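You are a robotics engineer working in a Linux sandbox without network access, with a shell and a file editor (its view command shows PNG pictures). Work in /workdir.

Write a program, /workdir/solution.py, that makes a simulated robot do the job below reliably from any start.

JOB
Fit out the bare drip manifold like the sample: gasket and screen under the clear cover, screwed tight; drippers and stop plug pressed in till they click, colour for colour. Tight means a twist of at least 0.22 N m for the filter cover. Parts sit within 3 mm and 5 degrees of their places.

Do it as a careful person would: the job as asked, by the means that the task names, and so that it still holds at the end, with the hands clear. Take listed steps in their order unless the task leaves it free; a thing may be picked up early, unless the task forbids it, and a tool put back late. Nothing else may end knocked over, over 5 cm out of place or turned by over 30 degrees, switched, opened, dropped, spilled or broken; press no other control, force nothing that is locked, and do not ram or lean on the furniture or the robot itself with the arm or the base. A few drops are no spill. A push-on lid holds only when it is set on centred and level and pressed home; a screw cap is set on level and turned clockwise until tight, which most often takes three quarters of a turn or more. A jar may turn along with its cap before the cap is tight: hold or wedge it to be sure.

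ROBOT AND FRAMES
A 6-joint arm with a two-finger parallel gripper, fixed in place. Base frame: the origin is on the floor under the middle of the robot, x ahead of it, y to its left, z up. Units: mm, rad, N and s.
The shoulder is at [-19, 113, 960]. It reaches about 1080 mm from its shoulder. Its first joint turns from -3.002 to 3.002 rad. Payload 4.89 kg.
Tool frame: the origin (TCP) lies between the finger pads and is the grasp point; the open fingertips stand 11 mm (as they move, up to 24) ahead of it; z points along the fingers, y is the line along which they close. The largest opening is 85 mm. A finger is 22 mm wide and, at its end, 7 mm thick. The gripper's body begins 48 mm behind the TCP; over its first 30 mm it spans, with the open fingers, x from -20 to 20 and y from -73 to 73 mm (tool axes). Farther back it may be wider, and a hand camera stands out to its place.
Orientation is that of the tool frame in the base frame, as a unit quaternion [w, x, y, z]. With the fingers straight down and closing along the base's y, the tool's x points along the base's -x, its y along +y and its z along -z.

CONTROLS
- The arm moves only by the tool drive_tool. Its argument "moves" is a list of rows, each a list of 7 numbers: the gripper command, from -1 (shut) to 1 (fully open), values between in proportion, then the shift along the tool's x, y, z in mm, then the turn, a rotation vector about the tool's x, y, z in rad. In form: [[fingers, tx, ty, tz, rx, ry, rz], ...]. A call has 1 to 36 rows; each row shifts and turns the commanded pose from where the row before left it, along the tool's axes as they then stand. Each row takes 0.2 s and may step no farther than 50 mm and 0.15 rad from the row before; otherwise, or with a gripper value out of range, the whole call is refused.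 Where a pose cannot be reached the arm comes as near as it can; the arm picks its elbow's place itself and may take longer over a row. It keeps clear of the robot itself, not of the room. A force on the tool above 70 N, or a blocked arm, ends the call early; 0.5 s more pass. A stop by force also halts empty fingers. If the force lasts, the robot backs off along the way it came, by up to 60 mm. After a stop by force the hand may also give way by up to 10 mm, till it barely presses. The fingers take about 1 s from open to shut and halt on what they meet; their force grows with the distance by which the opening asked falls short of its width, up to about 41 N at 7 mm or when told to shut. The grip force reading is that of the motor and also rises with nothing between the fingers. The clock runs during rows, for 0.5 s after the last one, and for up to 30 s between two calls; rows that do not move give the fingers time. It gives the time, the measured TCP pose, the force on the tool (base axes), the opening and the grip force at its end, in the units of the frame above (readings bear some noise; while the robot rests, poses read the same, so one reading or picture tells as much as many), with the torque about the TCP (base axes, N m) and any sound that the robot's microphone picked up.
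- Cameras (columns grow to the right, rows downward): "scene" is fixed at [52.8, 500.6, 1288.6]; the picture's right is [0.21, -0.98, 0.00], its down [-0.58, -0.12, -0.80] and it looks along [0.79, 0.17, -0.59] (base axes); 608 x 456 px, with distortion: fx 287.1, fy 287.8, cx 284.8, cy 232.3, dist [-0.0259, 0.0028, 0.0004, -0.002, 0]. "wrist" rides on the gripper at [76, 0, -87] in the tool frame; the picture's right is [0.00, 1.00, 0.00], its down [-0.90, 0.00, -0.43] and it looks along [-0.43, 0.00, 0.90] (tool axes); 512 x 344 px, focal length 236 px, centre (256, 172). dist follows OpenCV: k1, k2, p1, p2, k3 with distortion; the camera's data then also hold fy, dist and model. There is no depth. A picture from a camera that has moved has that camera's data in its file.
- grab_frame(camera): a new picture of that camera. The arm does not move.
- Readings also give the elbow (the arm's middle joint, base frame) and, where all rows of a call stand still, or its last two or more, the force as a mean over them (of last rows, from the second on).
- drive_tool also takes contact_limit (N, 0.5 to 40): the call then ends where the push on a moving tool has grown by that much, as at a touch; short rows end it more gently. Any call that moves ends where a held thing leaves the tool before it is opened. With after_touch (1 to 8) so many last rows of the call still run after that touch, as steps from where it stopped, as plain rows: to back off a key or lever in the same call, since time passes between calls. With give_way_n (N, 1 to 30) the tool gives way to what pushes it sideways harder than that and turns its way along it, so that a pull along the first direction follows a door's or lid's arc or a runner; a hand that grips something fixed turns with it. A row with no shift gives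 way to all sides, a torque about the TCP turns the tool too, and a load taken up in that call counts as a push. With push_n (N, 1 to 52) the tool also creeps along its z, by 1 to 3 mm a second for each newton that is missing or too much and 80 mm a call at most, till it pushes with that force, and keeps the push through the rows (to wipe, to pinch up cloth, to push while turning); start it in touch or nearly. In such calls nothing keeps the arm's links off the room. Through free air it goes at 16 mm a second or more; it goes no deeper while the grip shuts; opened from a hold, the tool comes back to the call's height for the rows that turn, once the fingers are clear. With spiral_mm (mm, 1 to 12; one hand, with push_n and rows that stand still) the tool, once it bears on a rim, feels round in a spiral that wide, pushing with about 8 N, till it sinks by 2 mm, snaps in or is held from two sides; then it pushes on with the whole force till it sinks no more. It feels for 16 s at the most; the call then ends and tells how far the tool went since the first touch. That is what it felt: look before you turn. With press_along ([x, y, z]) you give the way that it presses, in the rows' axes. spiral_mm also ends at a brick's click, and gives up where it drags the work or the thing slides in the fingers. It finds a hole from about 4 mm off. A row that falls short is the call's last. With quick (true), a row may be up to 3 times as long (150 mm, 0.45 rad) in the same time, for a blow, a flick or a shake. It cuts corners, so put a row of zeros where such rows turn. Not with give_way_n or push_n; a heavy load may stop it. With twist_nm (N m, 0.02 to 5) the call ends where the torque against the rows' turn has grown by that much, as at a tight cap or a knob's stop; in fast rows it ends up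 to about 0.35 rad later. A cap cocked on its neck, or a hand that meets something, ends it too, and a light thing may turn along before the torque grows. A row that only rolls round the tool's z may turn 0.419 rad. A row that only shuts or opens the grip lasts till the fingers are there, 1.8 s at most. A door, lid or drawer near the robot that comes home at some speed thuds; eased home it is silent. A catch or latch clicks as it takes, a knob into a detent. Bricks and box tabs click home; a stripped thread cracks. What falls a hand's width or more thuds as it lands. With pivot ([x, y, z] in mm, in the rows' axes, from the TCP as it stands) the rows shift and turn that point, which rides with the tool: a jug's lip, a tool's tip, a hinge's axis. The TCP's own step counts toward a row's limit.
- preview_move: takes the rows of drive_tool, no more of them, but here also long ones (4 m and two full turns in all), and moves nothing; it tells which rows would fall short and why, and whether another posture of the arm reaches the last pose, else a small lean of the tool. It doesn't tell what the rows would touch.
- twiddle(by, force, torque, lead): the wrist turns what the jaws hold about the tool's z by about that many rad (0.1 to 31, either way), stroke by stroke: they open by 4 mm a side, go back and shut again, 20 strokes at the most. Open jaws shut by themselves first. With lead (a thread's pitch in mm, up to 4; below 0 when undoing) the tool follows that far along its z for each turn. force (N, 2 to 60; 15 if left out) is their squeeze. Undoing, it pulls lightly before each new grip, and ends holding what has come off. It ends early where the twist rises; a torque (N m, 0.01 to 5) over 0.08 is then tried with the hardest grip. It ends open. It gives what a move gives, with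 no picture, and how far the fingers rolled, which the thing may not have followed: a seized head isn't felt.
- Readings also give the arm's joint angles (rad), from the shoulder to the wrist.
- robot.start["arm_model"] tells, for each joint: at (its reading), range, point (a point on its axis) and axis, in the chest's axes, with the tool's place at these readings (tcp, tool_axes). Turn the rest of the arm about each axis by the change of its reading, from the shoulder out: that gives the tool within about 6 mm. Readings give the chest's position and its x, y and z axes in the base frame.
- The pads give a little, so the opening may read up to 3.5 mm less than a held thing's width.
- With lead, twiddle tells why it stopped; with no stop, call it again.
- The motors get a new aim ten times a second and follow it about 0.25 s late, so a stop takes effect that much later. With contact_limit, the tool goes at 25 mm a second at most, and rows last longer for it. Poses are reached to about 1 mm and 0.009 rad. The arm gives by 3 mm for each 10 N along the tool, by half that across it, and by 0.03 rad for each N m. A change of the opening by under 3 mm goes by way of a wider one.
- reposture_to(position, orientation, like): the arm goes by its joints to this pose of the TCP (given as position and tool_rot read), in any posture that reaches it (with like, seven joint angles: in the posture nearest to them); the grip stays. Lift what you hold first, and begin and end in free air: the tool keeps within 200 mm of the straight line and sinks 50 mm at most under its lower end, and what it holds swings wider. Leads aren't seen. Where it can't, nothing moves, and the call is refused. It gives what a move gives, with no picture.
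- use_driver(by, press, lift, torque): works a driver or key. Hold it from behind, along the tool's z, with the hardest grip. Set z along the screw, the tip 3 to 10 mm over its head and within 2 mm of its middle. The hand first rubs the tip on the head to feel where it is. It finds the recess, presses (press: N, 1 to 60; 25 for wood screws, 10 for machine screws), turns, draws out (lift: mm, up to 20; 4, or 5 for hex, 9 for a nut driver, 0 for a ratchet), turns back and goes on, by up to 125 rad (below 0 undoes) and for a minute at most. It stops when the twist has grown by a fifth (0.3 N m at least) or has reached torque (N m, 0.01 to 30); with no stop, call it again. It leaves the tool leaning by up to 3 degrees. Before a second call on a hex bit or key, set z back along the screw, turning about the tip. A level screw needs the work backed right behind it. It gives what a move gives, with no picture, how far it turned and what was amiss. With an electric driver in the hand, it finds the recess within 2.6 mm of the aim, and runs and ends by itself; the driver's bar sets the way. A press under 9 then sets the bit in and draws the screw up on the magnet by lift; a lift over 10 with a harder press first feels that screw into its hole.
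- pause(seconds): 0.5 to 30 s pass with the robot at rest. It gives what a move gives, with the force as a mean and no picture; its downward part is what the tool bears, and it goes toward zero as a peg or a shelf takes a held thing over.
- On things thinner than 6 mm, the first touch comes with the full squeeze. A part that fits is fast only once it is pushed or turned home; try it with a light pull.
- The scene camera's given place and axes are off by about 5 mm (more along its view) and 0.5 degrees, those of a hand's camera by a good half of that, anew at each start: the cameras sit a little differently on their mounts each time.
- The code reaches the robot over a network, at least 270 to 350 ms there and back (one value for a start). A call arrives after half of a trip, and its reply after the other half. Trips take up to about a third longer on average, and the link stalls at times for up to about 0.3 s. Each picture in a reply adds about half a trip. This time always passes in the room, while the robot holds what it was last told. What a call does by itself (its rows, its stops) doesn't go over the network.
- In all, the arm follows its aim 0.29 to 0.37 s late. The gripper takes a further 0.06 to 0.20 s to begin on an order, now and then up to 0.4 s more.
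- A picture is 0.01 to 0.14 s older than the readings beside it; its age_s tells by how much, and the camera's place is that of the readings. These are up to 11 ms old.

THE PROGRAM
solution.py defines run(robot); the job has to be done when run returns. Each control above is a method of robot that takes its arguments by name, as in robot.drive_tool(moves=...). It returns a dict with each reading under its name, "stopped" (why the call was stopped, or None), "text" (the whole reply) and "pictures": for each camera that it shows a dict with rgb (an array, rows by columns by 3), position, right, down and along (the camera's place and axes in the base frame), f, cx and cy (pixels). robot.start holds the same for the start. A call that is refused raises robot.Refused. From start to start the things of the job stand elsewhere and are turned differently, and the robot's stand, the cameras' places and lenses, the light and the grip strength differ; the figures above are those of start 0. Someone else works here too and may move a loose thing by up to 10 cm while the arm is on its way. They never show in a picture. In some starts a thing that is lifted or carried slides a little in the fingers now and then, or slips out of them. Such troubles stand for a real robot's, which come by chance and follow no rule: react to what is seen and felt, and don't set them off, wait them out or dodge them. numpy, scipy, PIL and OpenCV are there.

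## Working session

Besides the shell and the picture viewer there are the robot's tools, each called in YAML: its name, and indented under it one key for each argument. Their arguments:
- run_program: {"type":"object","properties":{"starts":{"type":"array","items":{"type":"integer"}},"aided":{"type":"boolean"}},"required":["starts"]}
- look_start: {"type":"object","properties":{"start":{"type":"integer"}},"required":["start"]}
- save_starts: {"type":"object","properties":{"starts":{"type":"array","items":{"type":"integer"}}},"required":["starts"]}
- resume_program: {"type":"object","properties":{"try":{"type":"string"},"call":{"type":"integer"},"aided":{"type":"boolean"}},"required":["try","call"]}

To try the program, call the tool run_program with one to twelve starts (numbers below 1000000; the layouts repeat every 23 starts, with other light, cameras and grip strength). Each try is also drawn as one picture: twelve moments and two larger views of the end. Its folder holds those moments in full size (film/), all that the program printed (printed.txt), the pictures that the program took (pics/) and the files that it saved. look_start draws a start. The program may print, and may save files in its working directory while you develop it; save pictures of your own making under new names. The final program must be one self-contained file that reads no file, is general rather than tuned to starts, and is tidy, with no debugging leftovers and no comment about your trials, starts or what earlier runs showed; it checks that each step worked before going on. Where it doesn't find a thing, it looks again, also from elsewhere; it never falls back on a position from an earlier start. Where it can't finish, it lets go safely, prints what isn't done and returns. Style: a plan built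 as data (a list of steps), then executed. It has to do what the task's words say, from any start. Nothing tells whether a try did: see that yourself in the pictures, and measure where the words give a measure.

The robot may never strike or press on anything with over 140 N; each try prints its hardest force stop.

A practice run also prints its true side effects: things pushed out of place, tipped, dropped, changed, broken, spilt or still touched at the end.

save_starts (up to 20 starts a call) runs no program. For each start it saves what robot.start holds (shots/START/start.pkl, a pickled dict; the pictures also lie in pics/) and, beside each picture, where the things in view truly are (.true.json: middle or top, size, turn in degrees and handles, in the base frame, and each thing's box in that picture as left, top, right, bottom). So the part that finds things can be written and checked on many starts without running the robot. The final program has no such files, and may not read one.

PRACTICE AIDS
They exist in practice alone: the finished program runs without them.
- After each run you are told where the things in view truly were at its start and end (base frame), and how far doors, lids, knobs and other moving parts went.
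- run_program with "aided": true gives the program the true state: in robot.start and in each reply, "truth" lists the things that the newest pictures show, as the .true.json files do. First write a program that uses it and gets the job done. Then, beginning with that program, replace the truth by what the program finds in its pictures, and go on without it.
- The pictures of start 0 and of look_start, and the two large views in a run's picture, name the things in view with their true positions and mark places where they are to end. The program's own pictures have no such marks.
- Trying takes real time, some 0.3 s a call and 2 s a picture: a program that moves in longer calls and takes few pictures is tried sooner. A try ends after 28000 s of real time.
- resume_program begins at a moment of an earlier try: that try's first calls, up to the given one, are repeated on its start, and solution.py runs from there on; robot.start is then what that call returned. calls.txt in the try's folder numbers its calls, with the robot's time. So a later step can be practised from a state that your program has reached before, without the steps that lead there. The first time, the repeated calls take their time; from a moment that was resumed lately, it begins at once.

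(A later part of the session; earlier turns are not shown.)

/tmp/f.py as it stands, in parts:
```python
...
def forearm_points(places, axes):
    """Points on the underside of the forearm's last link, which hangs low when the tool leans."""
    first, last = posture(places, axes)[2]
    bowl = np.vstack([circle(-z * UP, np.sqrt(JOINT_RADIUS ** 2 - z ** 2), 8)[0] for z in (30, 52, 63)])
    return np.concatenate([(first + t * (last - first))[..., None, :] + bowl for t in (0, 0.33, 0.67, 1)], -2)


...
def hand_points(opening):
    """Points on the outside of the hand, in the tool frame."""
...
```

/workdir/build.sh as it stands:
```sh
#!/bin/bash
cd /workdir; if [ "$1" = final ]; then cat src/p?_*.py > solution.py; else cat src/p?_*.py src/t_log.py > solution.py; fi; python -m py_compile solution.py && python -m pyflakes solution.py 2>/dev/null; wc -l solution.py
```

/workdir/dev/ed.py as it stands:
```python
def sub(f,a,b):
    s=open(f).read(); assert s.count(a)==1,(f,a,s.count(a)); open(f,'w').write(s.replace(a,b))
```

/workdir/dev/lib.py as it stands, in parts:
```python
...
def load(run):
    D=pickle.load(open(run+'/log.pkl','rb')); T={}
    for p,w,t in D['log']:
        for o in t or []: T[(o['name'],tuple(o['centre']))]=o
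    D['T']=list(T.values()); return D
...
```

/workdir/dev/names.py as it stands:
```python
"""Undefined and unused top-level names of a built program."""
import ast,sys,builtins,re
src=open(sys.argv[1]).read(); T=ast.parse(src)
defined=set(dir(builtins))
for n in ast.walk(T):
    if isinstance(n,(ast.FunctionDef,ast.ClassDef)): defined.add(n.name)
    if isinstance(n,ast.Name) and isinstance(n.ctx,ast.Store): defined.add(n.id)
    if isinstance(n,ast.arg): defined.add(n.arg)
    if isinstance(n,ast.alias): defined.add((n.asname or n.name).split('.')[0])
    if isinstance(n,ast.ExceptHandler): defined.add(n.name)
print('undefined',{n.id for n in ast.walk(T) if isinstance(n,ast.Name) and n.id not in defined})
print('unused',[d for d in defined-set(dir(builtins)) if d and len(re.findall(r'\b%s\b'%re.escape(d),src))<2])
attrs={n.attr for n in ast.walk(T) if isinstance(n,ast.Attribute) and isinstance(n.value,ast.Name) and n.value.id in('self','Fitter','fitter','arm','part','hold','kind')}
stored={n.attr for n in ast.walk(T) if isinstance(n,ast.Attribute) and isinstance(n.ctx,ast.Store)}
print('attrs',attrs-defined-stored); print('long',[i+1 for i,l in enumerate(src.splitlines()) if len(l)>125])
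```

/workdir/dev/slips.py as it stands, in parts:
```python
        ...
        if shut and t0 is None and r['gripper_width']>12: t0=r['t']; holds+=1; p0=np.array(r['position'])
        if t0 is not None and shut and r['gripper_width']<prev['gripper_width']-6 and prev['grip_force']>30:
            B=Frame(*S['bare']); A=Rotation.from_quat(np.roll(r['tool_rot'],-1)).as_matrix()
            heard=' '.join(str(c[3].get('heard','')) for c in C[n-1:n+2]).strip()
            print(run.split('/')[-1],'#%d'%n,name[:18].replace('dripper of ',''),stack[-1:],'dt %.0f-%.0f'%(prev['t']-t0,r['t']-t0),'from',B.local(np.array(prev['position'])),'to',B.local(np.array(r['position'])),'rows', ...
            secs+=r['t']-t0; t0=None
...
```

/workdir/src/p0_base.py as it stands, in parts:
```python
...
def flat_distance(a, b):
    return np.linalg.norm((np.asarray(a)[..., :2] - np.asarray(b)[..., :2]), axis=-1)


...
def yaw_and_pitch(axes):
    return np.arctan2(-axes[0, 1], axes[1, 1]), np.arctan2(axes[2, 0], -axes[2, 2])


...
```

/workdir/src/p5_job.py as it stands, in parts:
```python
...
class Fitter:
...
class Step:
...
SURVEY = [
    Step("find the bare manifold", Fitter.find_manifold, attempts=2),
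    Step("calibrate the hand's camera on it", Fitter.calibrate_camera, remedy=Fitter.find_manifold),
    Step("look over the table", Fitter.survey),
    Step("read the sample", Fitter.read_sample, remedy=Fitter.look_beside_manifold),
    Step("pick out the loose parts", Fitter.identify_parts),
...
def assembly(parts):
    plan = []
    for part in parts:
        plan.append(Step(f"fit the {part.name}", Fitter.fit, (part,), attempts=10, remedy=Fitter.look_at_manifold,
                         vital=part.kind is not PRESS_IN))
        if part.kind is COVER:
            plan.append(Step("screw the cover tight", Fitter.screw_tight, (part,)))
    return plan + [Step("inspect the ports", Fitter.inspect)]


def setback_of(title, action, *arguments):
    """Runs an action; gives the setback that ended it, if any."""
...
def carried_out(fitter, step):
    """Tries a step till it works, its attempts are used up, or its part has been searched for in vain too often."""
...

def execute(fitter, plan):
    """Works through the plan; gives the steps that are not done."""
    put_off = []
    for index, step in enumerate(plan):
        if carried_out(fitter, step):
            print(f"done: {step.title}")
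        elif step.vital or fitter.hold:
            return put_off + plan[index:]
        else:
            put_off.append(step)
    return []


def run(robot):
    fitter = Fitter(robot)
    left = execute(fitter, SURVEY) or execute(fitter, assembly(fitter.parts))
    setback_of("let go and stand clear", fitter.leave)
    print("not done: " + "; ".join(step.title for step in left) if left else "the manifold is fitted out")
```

```bash
cd /workdir; python - <<'EOF'
s=open('dev/slips.py').read()
s=s.replace(" and prev['grip_force']>30","")
s=s.replace("""            print(run""","""            went=''
            for c in C[n:n+60]:
                pass
            T0=[t for t in prev.get('truth') or [] if t['name'].split()[-1] in('plug','dripper','screen','cover')]
            if T0:
                tp=min(T0,key=lambda t:np.linalg.norm(np.array(t['centre'])-np.array(prev['position'])+[0,0,20]))
                old=[np.array(t['centre']) for c in C[:n-1] for t in c[3].get('truth') or [] if t['name']==tp['name'] and t['centre'][2]<790][::-1][:3000]
                old=np.array(old)
                for c in C[n+2:n+40]:
                    new=[t for t in c[3].get('truth') or [] if t['name']==tp['name'] and np.linalg.norm(old-t['centre'],axis=1).min()>6]
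                    if new: went='went %.0f z%.0f'%(flat_distance(new[0]['centre'],r['position']),new[0]['centre'][2]-740); break
            print(went,run""")
s=s.replace(",heard,(r['stopped'] or '')[:30])",",heard)").replace(",'w',prev['gripper_width'],r['gripper_width']","")
open('dev/slips.py','w').write(s)
EOF
python dev/slips.py
python - <<'EOF'
exec(open('/workdir/dev/lib.py').read())
np.set_printoptions(suppress=True,precision=1,linewidth=200)
for run,n in (('031_start149',492),('031_start63',479)):
    C=[e for e in pickle.load(open('/workdir/runs/%s/log.pkl'%run,'rb')) if e[0]=='call']; r=C[n-1][3]
    A=Rotation.from_quat(np.roll(r['tool_rot'],-1)).as_matrix(); P=np.array(r['position']); F=np.array(r['mean force'])
    touch=P+1000*np.cross(F,r['moment'])/(F@F); print(run,P,np.degrees(yaw_and_pitch(A)),F,r['moment'],'touch',touch,(touch-P)@A)
    H=P+hand_points(15)@A.T; h=H[np.argmin(flat_distance(H,touch)+.3*H[:,2])]; print(' hand pt',h,(h-P)@A,'forearm low',forearm_points(P,A)[:,2].min())
    T={t['name']+str(np.round(np.array(t['centre'])/20)):t for c in C[n-25:n+10] for t in c[3].get('truth') or []}
    for t in T.values():
        if flat_distance(t['centre'],touch)<110: print('   ',t['name'],t['centre'],t.get('size'),t.get('yaw'))
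EOF
```

```text
 021_start66 #54 gasket ['pick'] dt -2-0 from [-108.  -72.   31.] to [-108.  -72.   31.] rows 1 pitch 0 
went 201 z142 021_start66 #86 screen ['pick'] dt -2-0 from [-108.  169.   62.] to [-108.  169.   62.] rows 1 pitch -0 
went 128 z140 021_start66 #119 cover ['pick'] dt -2-0 from [-121.   36.   56.] to [-122.   37.   57.] rows 1 pitch 0 
went 215 z132 021_start66 #170 port 7 ['pick'] dt -2-0 from [ -4. -71.  39.] to [ -3. -71.  40.] rows 1 pitch -0 
went 99 z131 021_start66 #197 port 6 ['pick'] dt -2-0 from [106. -72.  42.] to [105. -72.  42.] rows 1 pitch -0 
went 138 z129 021_start66 #222 port 5 ['pick'] dt -2-0 from [ 35. -71.  42.] to [ 35. -72.  42.] rows 1 pitch 10 
went 178 z131 021_start66 #245 port 4 ['pick'] dt -2-0 from [287. -86.  38.] to [287. -86.  38.] rows 1 pitch 10 
went 189 z128 021_start66 #269 port 2 ['pick'] dt -2-0 from [262. -51.  37.] to [262. -51.  38.] rows 1 pitch 5 
went 73 z130 021_start66 #295 port 1 ['pick'] dt -2-0 from [ 73. -71.  40.] to [ 73. -71.  40.] rows 1 pitch 10 
went 158 z125 021_start66 #573 stop plug ['pick'] dt -2-0 from [266.  12.  36.] to [266.  12.  36.] rows 1 pitch 10 
went 73 z45 021_start67 #55 gasket ['pick'] dt -2-0 from [-116.  -62.   31.] to [-116.  -62.   31.] rows 1 pitch -0 
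went 74 z142 021_start67 #89 screen ['pick'] dt -2-0 from [-75.  -0.  61.] to [-75.  -0.  61.] rows 1 pitch 0 
went 121 z141 021_start67 #120 cover ['pick'] dt -2-0 from [-93.  80.  55.] to [-93.  79.  55.] rows 1 pitch 0 
went 168 z129 021_start67 #167 port 7 ['pick'] dt -2-0 from [  84. -121.   37.] to [  84. -121.   37.] rows 1 pitch 0 
went 89 z131 021_start67 #189 port 6 ['pick'] dt -2-0 from [126. -75.  41.] to [126. -75.  41.] rows 1 pitch 10 
went 167 z130 021_start67 #212 port 5 ['pick'] dt -2-0 from [308. -53.  37.] to [308. -53.  38.] rows 1 pitch 10 
went 213 z129 021_start67 #233 port 4 ['pick'] dt -2-0 from [ -42. -125.   38.] to [ -42. -125.   38.] rows 1 pitch 35 
went 204 z129 021_start67 #255 port 2 ['pick'] dt -2-0 from [283.  17.  37.] to [283.  17.  37.] rows 1 pitch 10 
went 269 z130 021_start67 #276 port 1 ['pick'] dt -2-0 from [322.  50.  38.] to [322.  50.  37.] rows 1 pitch 5 
went 143 z125 021_start67 #298 stop plug ['pick'] dt -2-0 from [241.  33.  36.] to [241.  33.  36.] rows 1 pitch -0 
 021_start68 #52 gasket ['pick'] dt -2-0 from [-98. -68.  32.] to [-97. -68.  32.] rows 1 pitch -0 
went 240 z140 021_start68 #84 screen ['pick'] dt -2-0 from [-110.  213.   62.] to [-110.  213.   62.] rows 1 pitch -0 
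went 130 z140 021_start68 #114 cover ['pick'] dt -2-0 from [-85.  99.  54.] to [-85.  99.  54.] rows 1 pitch 0 
went 265 z131 021_start68 #162 port 7 ['pick'] dt -2-0 from [-68.   1.  35.] to [-67.   1.  35.] rows 1 pitch 0 
went 140 z132 021_start68 #184 port 6 ['pick'] dt -2-0 from [300. -66.  37.] to [300. -66.  37.] rows 1 pitch 5 
went 142 z130 021_start68 #207 port 5 ['pick'] dt -2-0 from [248. 105.  38.] to [248. 104.  38.] rows 1 pitch 10 
went 175 z128 021_start68 #230 port 4 ['pick'] dt -2-0 from [-24. -86.  41.] to [-24. -86.  41.] rows 1 pitch -0 
went 174 z131 021_start68 #255 port 2 ['pick'] dt -2-0 from [246. -55.  39.] to [246. -54.  39.] rows 1 pitch 10 
went 80 z130 021_start68 #276 port 1 ['pick'] dt -2-0 from [ 83. -77.  40.] to [ 83. -77.  40.] rows 1 pitch -0 
went 87 z45 021_start69 #53 gasket ['pick'] dt -2-0 from [-105.  -47.   31.] to [-105.  -47.   32.] rows 1 pitch -0 
went 101 z141 021_start69 #86 screen ['pick'] dt -2-0 from [-93.  40.  62.] to [-93.  40.  62.] rows 1 pitch -0 
went 122 z141 021_start69 #121 cover ['pick'] dt -2-0 from [-62. 107.  56.] to [-62. 107.  56.] rows 1 pitch 0 
went 144 z130 021_start69 #170 port 7 ['pick'] dt -2-0 from [ 126. -123.   36.] to [ 126. -123.   36.] rows 1 pitch -0 
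went 90 z131 021_start69 #194 port 6 ['pick'] dt -2-0 from [140. -82.  40.] to [140. -82.  40.] rows 1 pitch 0 
went 113 z131 021_start69 #220 port 5 ['pick'] dt -2-0 from [ 67. -78.  41.] to [ 67. -78.  41.] rows 1 pitch 0 
went 150 z130 021_start69 #241 port 4 ['pick'] dt -2-0 from [ -4. -73.  39.] to [ -4. -73.  39.] rows 1 pitch -0 
went 227 z131 021_start69 #262 port 2 ['pick'] dt -2-0 from [295. -76.  38.] to [295. -76.  39.] rows 1 pitch 20 
went 92 z130 021_start69 #284 port 1 ['pick'] dt -2-0 from [103. -80.  40.] to [103. -80.  40.] rows 1 pitch 0 
went 192 z124 021_start69 #306 stop plug ['pick'] dt -2-0 from [275.  92.  38.] to [275.  91.  38.] rows 1 pitch 5 
 021_start70 #62 gasket ['pick'] dt -2-0 from [-133.  -52.   31.] to [-133.  -52.   31.] rows 1 pitch 0 
went 149 z140 021_start70 #95 screen ['pick'] dt -2-0 from [-146.   30.   63.] to [-146.   30.   63.] rows 1 pitch -0 
went 172 z142 021_start70 #127 cover ['pick'] dt -2-0 from [-146.   99.   55.] to [-146.   99.   55.] rows 1 pitch 0 
went 314 z130 021_start70 #178 port 7 ['pick'] dt -2-0 from [ -94. -112.   39.] to [ -94. -112.   38.] rows 1 pitch -5 
went 109 z128 021_start70 #201 port 6 ['pick'] dt -2-0 from [101. -81.  41.] to [101. -81.  41.] rows 1 pitch -0 
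went 148 z130 021_start70 #226 port 5 ['pick'] dt -2-0 from [ 29. -79.  40.] to [ 29. -79.  40.] rows 1 pitch -0 
went 145 z129 021_start70 #250 port 4 ['pick'] dt -2-0 from [  49. -121.   37.] to [  49. -121.   37.] rows 1 pitch -0 
went 217 z133 021_start70 #273 port 2 ['pick'] dt -2-0 from [296. -25.  38.] to [296. -25.  38.] rows 1 pitch 25 
went 77 z129 021_start70 #297 port 1 ['pick'] dt -2-0 from [ 67. -78.  41.] to [ 67. -78.  41.] rows 1 pitch 0 
went 87 z124 021_start70 #321 stop plug ['pick'] dt -2-0 from [139. -81.  40.] to [139. -81.  40.] rows 1 pitch 0 
 021_start71 #52 gasket ['pick'] dt -2-0 from [-100.  -48.   31.] to [-100.  -49.   31.] rows 1 pitch 0 
went 73 z139 021_start71 #86 screen ['pick'] dt -2-0 from [-70.  24.  62.] to [-71.  24.  61.] rows 1 pitch -0 
went 103 z143 021_start71 #119 cover ['pick'] dt -2-0 from [-72.  76.  55.] to [-72.  76.  55.] rows 1 pitch 0 
went 282 z132 021_start71 #171 port 7 ['pick'] dt -2-0 from [ -57. -115.   37.] to [ -57. -115.   37.] rows 1 pitch 10 
went 133 z129 021_start71 #196 port 6 ['pick'] dt -2-0 from [ 129. -122.   35.] to [ 129. -122.   35.] rows 1 pitch 1 
went 122 z130 021_start71 #222 port 5 ['pick'] dt -2-0 from [267. -47.  37.] to [267. -47.  38.] rows 1 pitch 35 
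went 230 z130 021_start71 #246 port 4 ['pick'] dt -2-0 from [-62. 125.  36.] to [-62. 125.  36.] rows 1 pitch 5 
went 228 z130 021_start71 #270 port 2 ['pick'] dt -2-0 from [309. -11.  38.] to [309. -11.  38.] rows 1 pitch 30 
went 117 z132 021_start71 #292 port 1 ['pick'] dt -2-0 from [  65. -119.   36.] to [  65. -119.   36.] rows 1 pitch 0 
went 100 z127 021_start71 #314 stop plug ['pick'] dt -2-0 from [162. -79.  42.] to [162. -79.  42.] rows 1 pitch -0 
 021_start72 #62 gasket ['pick'] dt -2-0 from [-114.  -58.   32.] to [-114.  -58.   32.] rows 1 pitch -0 
went 220 z141 021_start72 #94 screen ['pick'] dt -2-0 from [-111.  187.   62.] to [-111.  187.   62.] rows 1 pitch -0 
went 150 z142 021_start72 #124 cover ['pick'] dt -2-0 from [-120.   95.   55.] to [-120.   95.   55.] rows 1 pitch 0 
went 210 z131 021_start72 #174 port 7 ['pick'] dt -2-0 from [  6. -78.  41.] to [  6. -79.  41.] rows 1 pitch 15 
went 245 z128 021_start72 #196 port 6 ['pick'] dt -2-0 from [-68.  26.  37.] to [-68.  26.  37.] rows 1 pitch -5 
went 180 z127 021_start72 #219 port 5 ['pick'] dt -2-0 from [241.  42.  38.] to [241.  42.  38.] rows 1 pitch 35 
went 176 z130 021_start72 #243 port 4 ['pick'] dt -2-0 from [-33. -73.  40.] to [-33. -73.  40.] rows 1 pitch -0 
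went 210 z129 021_start72 #265 port 2 ['pick'] dt -2-0 from [ 261. -113.   39.] to [ 261. -113.   39.] rows 1 pitch 20 
went 86 z130 021_start72 #286 port 1 ['pick'] dt -2-0 from [ 75. -82.  41.] to [ 75. -82.  41.] rows 1 pitch 10 
went 99 z123 021_start72 #311 stop plug ['pick'] dt -2-0 from [145. -88.  39.] to [145. -89.  40.] rows 1 pitch -0 
went 73 z45 021_start73 #53 gasket ['pick'] dt -2-0 from [-102.  -37.   31.] to [-102.  -38.   31.] rows 1 pitch -0 
went 124 z141 021_start73 #84 screen ['pick'] dt -2-0 from [-120.   33.   61.] to [-120.   33.   61.] rows 1 pitch 0 
went 153 z143 021_start73 #114 cover ['pick'] dt -2-0 from [-116.  100.   57.] to [-116.  100.   57.] rows 1 pitch -10 
went 281 z128 021_start73 #164 port 7 ['pick'] dt -2-0 from [ -56. -114.   37.] to [ -56. -113.   37.] rows 1 pitch -0 
went 117 z130 021_start73 #187 port 6 ['pick'] dt -2-0 from [273. -67.  40.] to [273. -67.  40.] rows 1 pitch 35 
went 161 z129 021_start73 #209 port 5 ['pick'] dt -2-0 from [  46. -122.   37.] to [  46. -122.   37.] rows 1 pitch 0 
went 161 z130 021_start73 #234 port 4 ['pick'] dt -2-0 from [-10. -84.  40.] to [-10. -84.  40.] rows 1 pitch -0 
went 228 z131 021_start73 #260 port 2 ['pick'] dt -2-0 from [309. -24.  34.] to [309. -24.  34.] rows 1 pitch 0 
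went 229 z130 021_start73 #287 port 1 ['pick'] dt -2-0 from [282.  46.  38.] to [282.  46.  38.] rows 1 pitch 5 
went 100 z125 021_start73 #310 stop plug ['pick'] dt -2-0 from [170. -71.  42.] to [170. -71.  42.] rows 1 pitch 5 
went 66 z45 021_start74 #68 gasket ['pick'] dt -2-0 from [-103.  -75.   31.] to [-103.  -75.   32.] rows 1 pitch -0 
went 180 z141 021_start74 #99 screen ['pick'] dt -2-0 from [-118. -137.   61.] to [-118. -137.   61.] rows 1 pitch 0 
went 152 z141 021_start74 #131 cover ['pick'] dt -2-0 from [-128.   82.   56.] to [-128.   82.   56.] rows 1 pitch 0 
went 198 z131 021_start74 #179 port 7 ['pick'] dt -2-0 from [ 23. -86.  41.] to [ 23. -86.  42.] rows 1 pitch 10 
went 249 z130 021_start74 #202 port 6 ['pick'] dt -2-0 from [ -34. -131.   38.] to [ -34. -131.   37.] rows 1 pitch 5 
went 125 z131 021_start74 #227 port 5 ['pick'] dt -2-0 from [ 58. -84.  40.] to [ 58. -84.  40.] rows 1 pitch 0 
went 194 z129 021_start74 #250 port 4 ['pick'] dt -2-0 from [-66.  14.  36.] to [-66.  14.  37.] rows 1 pitch -0 
went 192 z131 021_start74 #273 port 2 ['pick'] dt -2-0 from [253. -83.  38.] to [253. -83.  38.] rows 1 pitch 10 
went 87 z130 021_start74 #296 port 1 ['pick'] dt -2-0 from [ 92. -80.  40.] to [ 92. -80.  40.] rows 1 pitch 0 
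went 137 z123 021_start74 #321 stop plug ['pick'] dt -2-0 from [239.   9.  38.] to [239.   9.  39.] rows 1 pitch 20 
 021_start75 #54 gasket ['pick'] dt -2-0 from [-100.  -74.   31.] to [-100.  -74.   32.] rows 1 pitch 0 
went 267 z138 021_start75 #87 screen ['pick'] dt -2-0 from [-137.  232.   62.] to [-137.  232.   62.] rows 1 pitch 0 
went 153 z143 021_start75 #119 cover ['pick'] dt -2-0 from [-122.   94.   55.] to [-122.   94.   55.] rows 1 pitch 0 
went 272 z129 021_start75 #170 port 7 ['pick'] dt -2-0 from [-69.  28.  35.] to [-69.  28.  35.] rows 1 pitch -0 
went 198 z133 021_start75 #197 port 6 ['pick'] dt -2-0 from [  12. -117.   35.] to [  12. -117.   35.] rows 1 pitch -0 
went 121 z133 021_start75 #221 port 5 ['pick'] dt -2-0 from [266.  34.  36.] to [266.  34.  36.] rows 1 pitch 0 
went 162 z127 021_start75 #246 port 4 ['pick'] dt -2-0 from [-19. -73.  40.] to [-19. -73.  40.] rows 1 pitch -0 
went 199 z131 021_start75 #270 port 2 ['pick'] dt -2-0 from [260. -82.  36.] to [260. -82.  36.] rows 1 pitch 0 
went 143 z130 021_start75 #291 port 1 ['pick'] dt -2-0 from [-65.  73.  37.] to [-65.  73.  37.] rows 1 pitch -0 
went 91 z122 021_start75 #313 stop plug ['pick'] dt -2-0 from [160. -71.  39.] to [160. -71.  39.] rows 1 pitch 0 
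went 82 z45 021_start76 #53 gasket ['pick'] dt -2-0 from [-89. -82.  31.] to [-89. -82.  31.] rows 1 pitch 0 
went 114 z142 021_start76 #84 screen ['pick'] dt -2-0 from [-114.   -5.   63.] to [-115.   -5.   63.] rows 1 pitch -0 
went 143 z140 021_start76 #115 cover ['pick'] dt -2-0 from [-113.   90.   54.] to [-113.   90.   54.] rows 1 pitch -0 
went 202 z129 021_start76 #166 port 7 ['pick'] dt -2-0 from [ 16. -83.  39.] to [ 16. -83.  40.] rows 1 pitch -0 
went 85 z129 021_start76 #191 port 6 ['pick'] dt -2-0 from [256. -25.  39.] to [256. -25.  39.] rows 1 pitch 36 
went 218 z129 021_start76 #215 port 5 ['pick'] dt -2-0 from [-66.  21.  38.] to [-66.  20.  36.] rows 1 pitch 0 
went 186 z131 021_start76 #240 port 4 ['pick'] dt -2-0 from [ -10. -125.   37.] to [ -10. -125.   38.] rows 1 pitch -0 
went 139 z130 021_start76 #263 port 2 ['pick'] dt -2-0 from [196. -77.  40.] to [196. -77.  40.] rows 1 pitch 0 
went 269 z131 021_start76 #285 port 1 ['pick'] dt -2-0 from [317. -64.  37.] to [317. -64.  37.] rows 1 pitch 0 
went 184 z127 021_start76 #307 stop plug ['pick'] dt -2-0 from [289.  10.  37.] to [289.  10.  37.] rows 1 pitch -0 
 021_start77 #57 gasket ['pick'] dt -2-0 from [-102.  -69.   31.] to [-102.  -69.   31.] rows 1 pitch 0 
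went 96 z141 021_start77 #89 screen ['pick'] dt -2-0 from [-92.  32.  63.] to [-92.  32.  63.] rows 1 pitch -0 
went 204 z138 021_start77 #121 cover ['pick'] dt -2-0 from [-123.  165.   55.] to [-122.  165.   55.] rows 1 pitch 0 
went 274 z129 021_start77 #172 port 7 ['pick'] dt -2-0 from [ -44. -128.   36.] to [ -44. -128.   36.] rows 1 pitch -0 
went 92 z130 021_start77 #195 port 6 ['pick'] dt -2-0 from [227. -76.  36.] to [227. -76.  36.] rows 1 pitch -0 
went 166 z131 021_start77 #216 port 5 ['pick'] dt -2-0 from [  47. -127.   36.] to [  47. -127.   36.] rows 1 pitch -0 
went 185 z131 021_start77 #240 port 4 ['pick'] dt -2-0 from [-37. -81.  41.] to [-37. -81.  41.] rows 1 pitch -0 
went 124 z129 021_start77 #262 port 2 ['pick'] dt -2-0 from [180. -77.  41.] to [179. -77.  41.] rows 1 pitch -0 
went 82 z130 021_start77 #284 port 1 ['pick'] dt -2-0 from [ 72. -79.  40.] to [ 72. -79.  40.] rows 1 pitch 0 
went 205 z126 021_start77 #308 stop plug ['pick'] dt -2-0 from [303.  52.  38.] to [303.  52.  38.] rows 1 pitch 25 
went 105 z121 022_start63 #56 stop plug ['pick'] dt -2-0 from [313. -72.  38.] to [313. -72.  38.] rows 1 pitch -30 
went 380 z143 022_start63 #111 screen ['pick'] dt -2-0 from [-75.  15.  65.] to [-74.  15.  65.] rows 1 pitch -30 
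went 17 z124 022_start63 #150 screen ['pick'] dt -2-0 from [305.  42.  28.] to [305.  42.  28.] rows 1 pitch -30 
went 254 z151 022_start63 #188 cover ['pick'] dt -2-0 from [-144.  192.   57.] to [-144.  192.   57.] rows 1 pitch -30 
went 14 z136 022_start63 #225 cover ['pick'] dt -2-0 from [ 97. 249.  38.] to [ 97. 249.  38.] rows 1 pitch -30 
went 272 z131 022_start63 #264 port 6 ['pick'] dt -2-0 from [106. -81.  42.] to [106. -81.  42.] rows 1 pitch -30 
went 286 z129 022_start63 #343 port 5 ['pick'] dt -2-0 from [   9. -110.   38.] to [  10. -110.   39.] rows 1 pitch -30 
went 15 z129 022_start63 #417 port 2 ['pick'] dt -2-0 from [ 251. -111.   40.] to [ 250. -111.   40.] rows 1 pitch -30 
went 120 z12 022_start67 #56 stop plug ['pick'] dt -2-0 from [251.  32.  38.] to [251.  32.  38.] rows 1 pitch -30 
went 54 z12 022_start67 #59 stop plug ['set_down'] dt 2-14 from [251.  32. 149.] to [374. -13. 151.] rows 29 pitch -10 thud
went 533 z145 022_start67 #68 screen ['pick'] dt -2-0 from [-83.  -3.  64.] to [-83.  -3.  63.] rows 1 pitch -30 
went 20 z121 022_start67 #105 screen ['pick'] dt -2-0 from [442. -50.  27.] to [442. -50.  27.] rows 1 pitch -30 
< truncated lines 132-683 >
...rows 1 pitch 0 
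 029_start144 #82 screen ['pick'] dt -2-0 from [-136.  233.   62.] to [-136.  233.   63.] rows 1 pitch 0 
 029_start144 #115 cover ['pick'] dt -2-0 from [-124.   92.   56.] to [-124.   92.   56.] rows 1 pitch 0 
 029_start144 #164 port 7 ['pick'] dt -2-0 from [-67.  30.  37.] to [-67.  30.  37.] rows 1 pitch -0 
 029_start144 #185 port 6 ['pick'] dt -2-0 from [  10. -114.   36.] to [  10. -114.   36.] rows 1 pitch 0 
 029_start144 #207 port 5 ['pick'] dt -2-0 from [267.  33.  37.] to [267.  33.  37.] rows 1 pitch 0 
 029_start144 #229 port 4 ['pick'] dt -2-0 from [-18. -71.  41.] to [-18. -71.  41.] rows 1 pitch -0 
 029_start144 #252 port 2 ['pick'] dt -2-0 from [261. -83.  36.] to [261. -83.  36.] rows 1 pitch -0 
 029_start144 #275 port 1 ['pick'] dt -2-0 from [-64.  77.  38.] to [-64.  77.  38.] rows 1 pitch 0 
 029_start144 #297 stop plug ['pick'] dt -2-0 from [161. -72.  40.] to [161. -72.  40.] rows 1 pitch 0 
 029_start145 #53 gasket ['pick'] dt -2-0 from [-89. -80.  31.] to [-89. -80.  32.] rows 1 pitch 0 
 029_start145 #86 screen ['pick'] dt -2-0 from [-115.   -5.   61.] to [-115.   -5.   62.] rows 1 pitch 0 
 029_start145 #116 cover ['pick'] dt -2-0 from [-113.   89.   56.] to [-113.   89.   56.] rows 1 pitch -0 
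 029_start145 #163 port 7 ['pick'] dt -2-0 from [ 17. -84.  39.] to [ 17. -84.  39.] rows 1 pitch 0 
 029_start145 #187 port 6 ['pick'] dt -2-0 from [252. -15.  37.] to [252. -15.  38.] rows 1 pitch 10 
 029_start145 #210 port 5 ['pick'] dt -2-0 from [-67.  20.  38.] to [-67.  20.  38.] rows 1 pitch -5 
 029_start145 #232 port 4 ['pick'] dt -2-0 from [  -8. -127.   35.] to [  -7. -126.   35.] rows 1 pitch -0 
 029_start145 #254 port 2 ['pick'] dt -2-0 from [197. -76.  41.] to [197. -76.  41.] rows 1 pitch 0 
 029_start145 #278 port 1 ['pick'] dt -2-0 from [318. -65.  36.] to [318. -65.  36.] rows 1 pitch 0 
 029_start145 #304 stop plug ['pick'] dt -2-0 from [285.  10.  37.] to [285.  10.  37.] rows 1 pitch 0 
 029_start146 #56 gasket ['pick'] dt -2-0 from [-102.  -68.   31.] to [-102.  -68.   31.] rows 1 pitch 0 
 029_start146 #88 screen ['pick'] dt -2-0 from [-93.  33.  62.] to [-93.  32.  62.] rows 1 pitch -0 
 029_start146 #118 cover ['pick'] dt -2-0 from [-124.  163.   55.] to [-124.  163.   55.] rows 1 pitch -0 
 029_start146 #167 port 7 ['pick'] dt -2-0 from [ -42. -127.   36.] to [ -42. -127.   36.] rows 1 pitch 0 
 029_start146 #193 port 6 ['pick'] dt -2-0 from [230. -74.  36.] to [230. -74.  36.] rows 1 pitch 0 
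 029_start146 #217 port 5 ['pick'] dt -2-0 from [  48. -127.   35.] to [  48. -127.   35.] rows 1 pitch -0 
 029_start146 #241 port 4 ['pick'] dt -2-0 from [-36. -83.  41.] to [-36. -83.  41.] rows 1 pitch 0 
 029_start146 #263 port 2 ['pick'] dt -2-0 from [181. -76.  40.] to [181. -76.  40.] rows 1 pitch -0 
 029_start146 #286 port 1 ['pick'] dt -2-0 from [ 75. -79.  42.] to [ 75. -79.  42.] rows 1 pitch 15 
 029_start146 #310 stop plug ['pick'] dt -2-0 from [302.  55.  38.] to [302.  55.  38.] rows 1 pitch 25 
 029_start147 #53 gasket ['pick'] dt -2-0 from [-99. -93.  32.] to [-99. -93.  32.] rows 1 pitch -0 
 029_start147 #85 screen ['pick'] dt -2-0 from [-123.  -27.   62.] to [-123.  -27.   62.] rows 1 pitch 0 
 029_start147 #116 cover ['pick'] dt -2-0 from [-124.  112.   58.] to [-124.  112.   58.] rows 1 pitch 25 
 029_start147 #172 port 7 ['pick'] dt -2-0 from [-60. -20.  37.] to [-60. -20.  37.] rows 1 pitch 0 
 029_start147 #195 port 6 ['pick'] dt -2-0 from [-67.  75.  38.] to [-67.  75.  38.] rows 1 pitch 5 
 029_start147 #216 port 5 ['pick'] dt -2-0 from [286. -70.  37.] to [286. -70.  37.] rows 1 pitch 20 
 029_start147 #239 port 4 ['pick'] dt -2-0 from [  33. -102.   43.] to [  33. -102.   43.] rows 1 pitch 35 
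 029_start147 #260 port 2 ['pick'] dt -2-0 from [313. -32.  37.] to [313. -32.  37.] rows 1 pitch 5 
 029_start147 #283 port 1 ['pick'] dt -2-0 from [133. -99.  41.] to [133. -99.  41.] rows 1 pitch 5 
 029_start147 #305 stop plug ['pick'] dt -2-0 from [374. -15.  36.] to [374. -15.  36.] rows 1 pitch 15 
 029_start148 #53 gasket ['pick'] dt -3-0 from [-117.  -74.   31.] to [-117.  -74.   31.] rows 1 pitch -0 
 029_start148 #84 screen ['pick'] dt -2-0 from [-73. 123.  62.] to [-73. 123.  62.] rows 1 pitch 0 
 029_start148 #148 cover ['pick'] dt -2-0 from [-124.   65.   56.] to [-124.   65.   56.] rows 1 pitch -0 
 029_start148 #197 port 7 ['pick'] dt -2-0 from [-67.  80.  36.] to [-67.  80.  36.] rows 1 pitch -5 
 029_start148 #219 port 6 ['pick'] dt -2-0 from [ 321. -105.   39.] to [ 321. -105.   38.] rows 1 pitch 35 
 029_start148 #252 port 5 ['pick'] dt -2-0 from [ 47. -93.  40.] to [ 47. -93.  40.] rows 1 pitch -0 
 029_start148 #275 port 4 ['pick'] dt -2-0 from [ -25. -102.   41.] to [ -25. -102.   41.] rows 1 pitch 0 
 029_start148 #299 port 2 ['pick'] dt -2-0 from [252.  28.  39.] to [252.  28.  39.] rows 1 pitch 20 
 029_start148 #322 port 1 ['pick'] dt -2-0 from [-68.  25.  38.] to [-68.  25.  38.] rows 1 pitch 20 
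 029_start148 #347 stop plug ['pick'] dt -2-0 from [154. -80.  40.] to [154. -80.  40.] rows 1 pitch 0 
 029_start149 #54 gasket ['pick'] dt -2-0 from [-147.  -63.   31.] to [-147.  -63.   31.] rows 1 pitch -0 
 029_start149 #86 screen ['pick'] dt -2-0 from [ -58. -114.   61.] to [ -58. -114.   61.] rows 1 pitch -0 
 029_start149 #118 cover ['pick'] dt -2-0 from [-154.  117.   55.] to [-154.  117.   55.] rows 1 pitch 0 
 029_start149 #166 port 7 ['pick'] dt -2-0 from [ -7. -75.  41.] to [ -7. -74.  41.] rows 1 pitch -10 
 029_start149 #188 port 6 ['pick'] dt -2-0 from [104. -75.  42.] to [104. -75.  42.] rows 1 pitch 5 
 029_start149 #190 port 6 ['pick'] dt 0-2 from [104. -74.  58.] to [105. -75. 151.] rows 7 pitch 5 thud, thud
 030_start149 #54 gasket ['pick'] dt -2-0 from [-148.  -65.   31.] to [-148.  -65.   31.] rows 1 pitch 0 
went 128 z141 030_start149 #84 screen ['pick'] dt -2-0 from [ -55. -115.   61.] to [ -55. -115.   61.] rows 1 pitch 0 
went 193 z140 030_start149 #118 cover ['pick'] dt -2-0 from [-154.  118.   56.] to [-154.  117.   56.] rows 1 pitch 0 
went 219 z133 030_start149 #168 port 7 ['pick'] dt -2-0 from [ -7. -73.  40.] to [ -7. -73.  40.] rows 1 pitch -10 
went 103 z130 030_start149 #192 port 6 ['pick'] dt -2-0 from [105. -73.  42.] to [105. -73.  42.] rows 1 pitch 5 
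went 240 z132 030_start149 #217 port 5 ['pick'] dt -2-0 from [-84. -53.  37.] to [-84. -53.  37.] rows 1 pitch 0 
went 185 z131 030_start149 #241 port 4 ['pick'] dt -2-0 from [-40. -71.  40.] to [-40. -71.  40.] rows 1 pitch -0 
went 171 z129 030_start149 #267 port 2 ['pick'] dt -2-0 from [218. -96.  37.] to [218. -96.  36.] rows 1 pitch -0 
went 116 z131 030_start149 #289 port 1 ['pick'] dt -2-0 from [  72. -116.   37.] to [  72. -116.   37.] rows 1 pitch -0 
went 83 z126 030_start149 #314 stop plug ['pick'] dt -2-0 from [139. -74.  39.] to [139. -73.  39.] rows 1 pitch 0 
 031_start144 #52 gasket ['pick'] dt -2-0 from [-101.  -74.   32.] to [-101.  -74.   32.] rows 1 pitch 0 
went 466 z139 031_start144 #82 screen ['pick'] dt -2-0 from [-137.  233.   64.] to [-137.  233.   64.] rows 1 pitch -0 
went 326 z143 031_start144 #114 screen ['pick'] dt -2-0 from [310. 104.  62.] to [310. 104.  62.] rows 1 pitch -0 
went 155 z141 031_start144 #145 cover ['pick'] dt -2-0 from [-124.   92.   56.] to [-124.   92.   56.] rows 1 pitch 0 
went 267 z131 031_start144 #195 port 7 ['pick'] dt -2-0 from [-67.  24.  36.] to [-67.  24.  36.] rows 1 pitch -0 
went 369 z132 031_start144 #217 port 6 ['pick'] dt -2-0 from [  20. -114.   36.] to [  21. -114.   36.] rows 1 pitch 0 
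went 124 z130 031_start144 #252 port 5 ['pick'] dt -2-0 from [264.  52.  35.] to [264.  52.  36.] rows 1 pitch -0 
went 159 z130 031_start144 #274 port 4 ['pick'] dt -2-0 from [-12. -75.  40.] to [-12. -75.  40.] rows 1 pitch 0 
went 196 z127 031_start144 #309 port 2 ['pick'] dt -2-0 from [266. -65.  35.] to [266. -65.  35.] rows 1 pitch -0 
went 142 z122 031_start144 #333 port 1 ['pick'] dt -2-0 from [-70.  69.  37.] to [-69.  69.  37.] rows 1 pitch -0 
went 572 z-732 031_start144 #340 port 1 ['insert'] dt 11-13 from [ 57.  -1. 148.] to [ 57.  -2. 129.] rows 13 pitch 0 thud
went 178 z124 031_start144 #622 stop plug ['pick'] dt -2-0 from [161. -66.  43.] to [161. -66.  43.] rows 1 pitch -30 
went 190 z127 031_start144 #694 stop plug ['pick'] dt -2-0 from [289.  44.  36.] to [289.  44.  36.] rows 1 pitch 0 
went 175 z129 031_start144 #736 port 6 ['pick'] dt -2-0 from [304. 123.  36.] to [304. 123.  36.] rows 1 pitch 0 
went 69 z44 031_start147 #53 gasket ['pick'] dt -2-0 from [-99. -92.  32.] to [-99. -92.  32.] rows 1 pitch 0 
went 443 z142 031_start147 #85 screen ['pick'] dt -2-0 from [-122.  -27.   62.] to [-123.  -27.   62.] rows 1 pitch -0 
went 321 z143 031_start147 #117 screen ['pick'] dt -2-0 from [316.  34.  61.] to [316.  34.  61.] rows 1 pitch 0 
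went 168 z139 031_start147 #149 cover ['pick'] dt -2-0 from [-126.  112.   58.] to [-126.  112.   58.] rows 1 pitch 25 
went 263 z128 031_start147 #209 port 7 ['pick'] dt -2-0 from [-62. -16.  38.] to [-62. -16.  38.] rows 1 pitch 0 
went 382 z132 031_start147 #231 port 6 ['pick'] dt -2-0 from [-63.  77.  38.] to [-63.  77.  38.] rows 1 pitch 10 
went 151 z129 031_start147 #267 port 5 ['pick'] dt -2-0 from [279. -83.  36.] to [279. -83.  36.] rows 1 pitch -0 
went 149 z130 031_start147 #288 port 4 ['pick'] dt -2-0 from [  18. -101.   40.] to [  18. -101.   40.] rows 1 pitch 0 
went 234 z130 031_start147 #326 port 2 ['pick'] dt -2-0 from [310. -42.  37.] to [310. -41.  37.] rows 1 pitch 0 
went 126 z131 031_start147 #350 port 1 ['pick'] dt -2-0 from [ 127. -103.   41.] to [ 127. -103.   41.] rows 1 pitch 5 
went 33 z125 031_start147 #374 stop plug ['pick'] dt -2-0 from [361. -31.  38.] to [361. -31.  38.] rows 1 pitch -30 
went 198 z122 031_start147 #449 stop plug ['pick'] dt -2-0 from [304.  18.  38.] to [304.  19.  38.] rows 1 pitch 5 
went 150 z129 031_start147 #493 port 6 ['pick'] dt -2-0 from [319.  43.  37.] to [319.  43.  37.] rows 1 pitch 5 
 031_start149 #53 gasket ['pick'] dt -2-0 from [-148.  -65.   33.] to [-148.  -65.   33.] rows 1 pitch 0 
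went 156 z142 031_start149 #89 screen ['pick'] dt -2-0 from [ -58. -116.   63.] to [ -58. -116.   63.] rows 1 pitch 0 
went 41 z123 031_start149 #131 screen ['pick'] dt -2-0 from [-65.  -2.  25.] to [-65.  -2.  25.] rows 1 pitch 0 
went 27 z136 031_start149 #166 screen ['pick'] dt -2-0 from [-106.   -1.   26.] to [-106.   -2.   27.] rows 1 pitch -30 
went 112 z143 031_start149 #202 screen ['pick'] dt -2-0 from [-109.   29.   63.] to [-109.   29.   63.] rows 1 pitch -0 
went 195 z139 031_start149 #233 cover ['pick'] dt -2-0 from [-155.  118.   54.] to [-155.  118.   54.] rows 1 pitch -0 
went 217 z132 031_start149 #285 port 7 ['pick'] dt -2-0 from [ -6. -75.  41.] to [ -6. -75.  41.] rows 1 pitch -10 
went 254 z130 031_start149 #307 port 6 ['pick'] dt -2-0 from [103. -75.  41.] to [103. -75.  41.] rows 1 pitch 5 
went 244 z131 031_start149 #343 port 5 ['pick'] dt -2-0 from [-86. -55.  36.] to [-86. -55.  36.] rows 1 pitch 0 
went 185 z131 031_start149 #367 port 4 ['pick'] dt -2-0 from [-41. -73.  39.] to [-41. -73.  39.] rows 1 pitch 0 
went 167 z127 031_start149 #405 port 2 ['pick'] dt -2-0 from [219. -95.  37.] to [219. -95.  37.] rows 1 pitch 0 
went 119 z132 031_start149 #429 port 1 ['pick'] dt -2-0 from [  72. -117.   36.] to [  72. -117.   35.] rows 1 pitch 0 
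went 306 z121 031_start149 #451 stop plug ['pick'] dt -2-0 from [130. -78.  42.] to [130. -78.  42.] rows 1 pitch -30 
went 265 z129 031_start149 #536 stop plug ['pick'] dt -2-0 from [-134.  116.   37.] to [-134.  116.   37.] rows 1 pitch 0 
went 297 z131 031_start149 #577 port 6 ['pick'] dt -2-0 from [-117.   48.   38.] to [-117.   48.   38.] rows 1 pitch 5 
 031_start63 #56 gasket ['pick'] dt -2-0 from [-123.  -66.   31.] to [-123.  -66.   32.] rows 1 pitch 0 
went 377 z140 031_start63 #88 screen ['pick'] dt -2-0 from [-66.  18.  63.] to [-66.  18.  63.] rows 1 pitch -0 
went 84 z128 031_start63 #121 screen ['pick'] dt -2-0 from [320.  84.  26.] to [320.  83.  26.] rows 1 pitch -10 
went 45 z136 031_start63 #156 screen ['pick'] dt -2-0 from [320. -20.  27.] to [320. -20.  28.] rows 1 pitch -30 
went 317 z141 031_start63 #191 screen ['pick'] dt -2-0 from [314.  46.  62.] to [314.  46.  62.] rows 1 pitch 0 
went 243 z145 031_start63 #224 cover ['pick'] dt -2-0 from [-136.  196.   55.] to [-136.  196.   56.] rows 1 pitch 0 
went 198 z131 031_start63 #273 port 7 ['pick'] dt -2-0 from [ 18. -74.  41.] to [ 18. -74.  41.] rows 1 pitch 5 
went 219 z132 031_start63 #295 port 6 ['pick'] dt -2-0 from [126. -66.  41.] to [126. -66.  41.] rows 1 pitch 5 
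went 171 z131 031_start63 #332 port 5 ['pick'] dt -2-0 from [  27. -113.   37.] to [  27. -113.   37.] rows 1 pitch 5 
went 164 z130 031_start63 #353 port 4 ['pick'] dt -2-0 from [-19. -72.  40.] to [-19. -72.  40.] rows 1 pitch -0 
went 205 z133 031_start63 #388 port 2 ['pick'] dt -2-0 from [273. -81.  37.] to [273. -81.  37.] rows 1 pitch 0 
went 74 z130 031_start63 #413 port 1 ['pick'] dt -2-0 from [ 88. -67.  39.] to [ 88. -67.  39.] rows 1 pitch 0 
went 62 z122 031_start63 #437 stop plug ['pick'] dt -2-0 from [321. -35.  40.] to [321. -35.  41.] rows 1 pitch -30 
went 12 z122 031_start63 #473 stop plug ['pick'] dt -2-0 from [320.  28.  27.] to [320.  28.  27.] rows 1 pitch -30 
went 185 z123 031_start63 #522 stop plug ['pick'] dt -2-0 from [291. -21.  37.] to [291. -21.  37.] rows 1 pitch -0 
went 151 z129 031_start63 #564 port 6 ['pick'] dt -2-0 from [314.  63.  37.] to [314.  63.  37.] rows 1 pitch 0 
1641 21237.600000000035
031_start149 [-37.4 719.6 794.8] [164.9  60.5] [ 0.  -0.   4.6] [0.03, -0.09, -0.04] touch [-17.7 726.2 794.7] [  8.4 -11.5  15.1]
 hand pt [-18.6 730.  773.4] [-11. -15.  24.] forearm low 913.693606722909
    stop plug [-90.0, 703.0, 748.0] [16.0, 16.0, 24.0] 43.0
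    dripper [-18.0, 718.0, 758.0] [16.0, 16.0, 36.0] -1.0
    stop plug [-91.0, 702.0, 748.0] [16.0, 16.0, 24.0] 45.0
    stop plug [-91.0, 703.0, 763.0] [16.0, 16.0, 24.0] 45.0
    stop plug [-91.0, 702.0, 861.0] [16.0, 16.0, 24.0] 45.0
    stop plug [-43.0, 722.0, 861.0] [16.0, 16.0, 24.0] 28.0
    stop plug [-18.0, 715.0, 862.0] [16.0, 16.0, 24.0] 8.0
    stop plug [-19.0, 715.0, 778.0] [16.0, 16.0, 24.0] 8.0
031_start63 [ 405.2 -810.6  794.1] [-165.    60.4] [0.1 0.1 4.3] [0.02, -0.09, 0.04] touch [ 426.2 -806.2  793.6] [10.1  1.1 18.9]
 hand pt [ 423.8 -813.5  775.9] [-7.3  7.5 24. ] forearm low 890.4594892909014
    stop plug [375.0, -825.0, 748.0] [16.0, 16.0, 24.0] -59.0
    dripper [422.0, -811.0, 758.0] [16.0, 16.0, 36.0] 109.0
    stop plug [375.0, -825.0, 764.0] [16.0, 16.0, 24.0] -59.0
    stop plug [375.0, -825.0, 861.0] [16.0, 16.0, 24.0] -59.0
    stop plug [400.0, -811.0, 862.0] [16.0, 16.0, 24.0] -70.0
    stop plug [424.0, -805.0, 861.0] [16.0, 16.0, 24.0] -62.0
    stop plug [423.0, -806.0, 778.0] [16.0, 16.0, 24.0] -62.0
```

```bash
cd /workdir; sed -i "s/if t0 is not None and shut and r\['gripper_width'\]<prev/if t0 is not None and r['t']>t0 and shut and r['gripper_width']<prev/" dev/slips.py; python dev/slips.py | sed 's/  */ /g' | cut -c1-150 | tail -26
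```

```text
went 54 z12 022_start67 #59 stop plug ['set_down'] dt 4-16 from [251. 32. 149.] to [374. -13. 151.] rows 29 pitch -10 thud
went 93 z8 022_start67 #329 port 5 ['pick'] dt 2-4 from [316. -72. 43.] to [316. -73. 135.] rows 7 pitch -30 
went 16 z119 022_start67 #345 port 2 ['set_down'] dt 18-19 from [323. -78. 38.] to [323. -78. 38.] rows 3 pitch 60 
went 21 z8 022_start67 #381 port 2 ['set_down'] dt 5-12 from [316. -73. 138.] to [311. -69. 142.] rows 23 pitch -17 thud
 023_start85 #309 stop plug ['pick'] dt 2-4 from [154. -82. 57.] to [155. -82. 124.] rows 7 pitch 0 
went 35 z30 024_start68 #168 cover ['set_down'] dt 5-15 from [-95. 98. 170.] to [411. -17. 181.] rows 13 pitch -0 
went 2 z38 024_start81 #319 port 6 ['pick'] dt 2-4 from [104. -77. 57.] to [105. -77. 149.] rows 7 pitch 0 thud
went 39 z8 024_start82 #919 stop plug ['set_down'] dt 17-21 from [323. 56. 133.] to [322. 56. 65.] rows 20 pitch 60 
went 79 z8 026_start104 #170 port 7 ['set_down'] dt 4-16 from [317. 4. 138.] to [319. 2. 144.] rows 23 pitch -14 thud
went 19 z18 026_start105 #202 port 7 ['set_down'] dt 16-18 from [279. 112. 141.] to [279. 112. 117.] rows 19 pitch 60 thud
went 44 z8 026_start105 #399 port 1 ['set_down'] dt 5-11 from [316. 97. 140.] to [285. 111. 145.] rows 18 pitch -4 thud
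went 52 z8 026_start109 #321 port 6 ['set_down'] dt 4-13 from [297. 58. 134.] to [300. 47. 140.] rows 27 pitch -0 thud
went 65 z8 026_start114 #265 port 6 ['set_down'] dt 4-13 from [345. 45. 137.] to [356. 8. 138.] rows 12 pitch -0 thud
went 108 z8 026_start114 #375 port 6 ['insert'] dt 4-7 from [371. 37. 151.] to [174. 2. 150.] rows 5 pitch 5 thud
went 136 z12 026_start114 #764 stop plug ['set_down'] dt 4-13 from [366. 35. 138.] to [348. 30. 144.] rows 25 pitch -6 thud
went 26 z8 027_start103 #410 port 1 ['set_down'] dt 4-12 from [-147. 81. 139.] to [-134. 64. 145.] rows 23 pitch -8 thud
went 1 z131 027_start103 #519 port 1 ['pick'] dt 2-4 from [-121. 44. 52.] to [-121. 45. 149.] rows 7 pitch 0 
went 67 z24 027_start106 #135 cover ['set_down'] dt 13-14 from [-147. 74. 145.] to [-147. 74. 145.] rows 19 pitch 60 
went 63 z42 027_start112 #452 cover ['look_at_manifold'] dt 339-346 from [ 90. 17. 170.] to [124. -16. 177.] rows 28 pitch 4 
 029_start149 #190 port 6 ['pick'] dt 2-4 from [104. -74. 58.] to [105. -75. 151.] rows 7 pitch 5 thud, thud
went 572 z-732 031_start144 #340 port 1 ['insert'] dt 13-15 from [ 57. -1. 148.] to [ 57. -2. 129.] rows 13 pitch 0 thud
858 22804.000000000033
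```

```bash
cd /workdir; cat > /tmp/e.py <<'EOF'
exec(open('dev/ed.py').read())
J='src/p5_job.py'
s=open(J).read(); a=s.index('def execute(')
s=s[:a]+'''def execute(fitter, plan):
    """Works through the plan; if it has to stop, it gives the steps from there on."""
    for index, step in enumerate(plan):
        if carried_out(fitter, step):
            print(f"done: {step.title}")
        elif step.vital or fitter.hold:
            return plan[index:]
    return []


def run(robot):
    fitter = Fitter(robot)
    left = execute(fitter, SURVEY) or execute(fitter, assembly(fitter.parts))
    setback_of("let go and stand clear", fitter.leave)
    for step in left:
        print(f"not done: {step.title}")
    for part in fitter.parts:
        if not part.fitted:
            print(f"not fitted: the {part.name}")
    if not left:
        print("the manifold is fitted out")
'''
open(J,'w').write(s)
sub(J,'''[Step("inspect the ports", Fitter.inspect)]''','''[Step("inspect the ports", Fitter.inspect, attempts=6)]''')
EOF
python /tmp/e.py; ./build.sh final; python dev/names.py solution.py; grep -n -i -E "open\(|pickle|truth|trial|start [0-9]|debug|TRICK|todo" solution.py; python - <<'EOF'
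import re
s=open('/workdir/solution.py').read()
print(len(re.findall(r'\n\n\n\n',s)), 'triple blanks'); print([ (i+1) for i,l in enumerate(s.splitlines()) if l.startswith('# ----')])
for m in re.finditer(r'(\n+)# ------',s): print(len(m.group(1)),end=' ')
EOF
```

```text
1641 solution.py
undefined set()
unused ['_eye']
attrs set()
long []
2 triple blanks
[56, 129, 241, 349, 491, 689, 753, 825, 954, 1561]
3 3 3 3 4 3 3 2 4 3 
```

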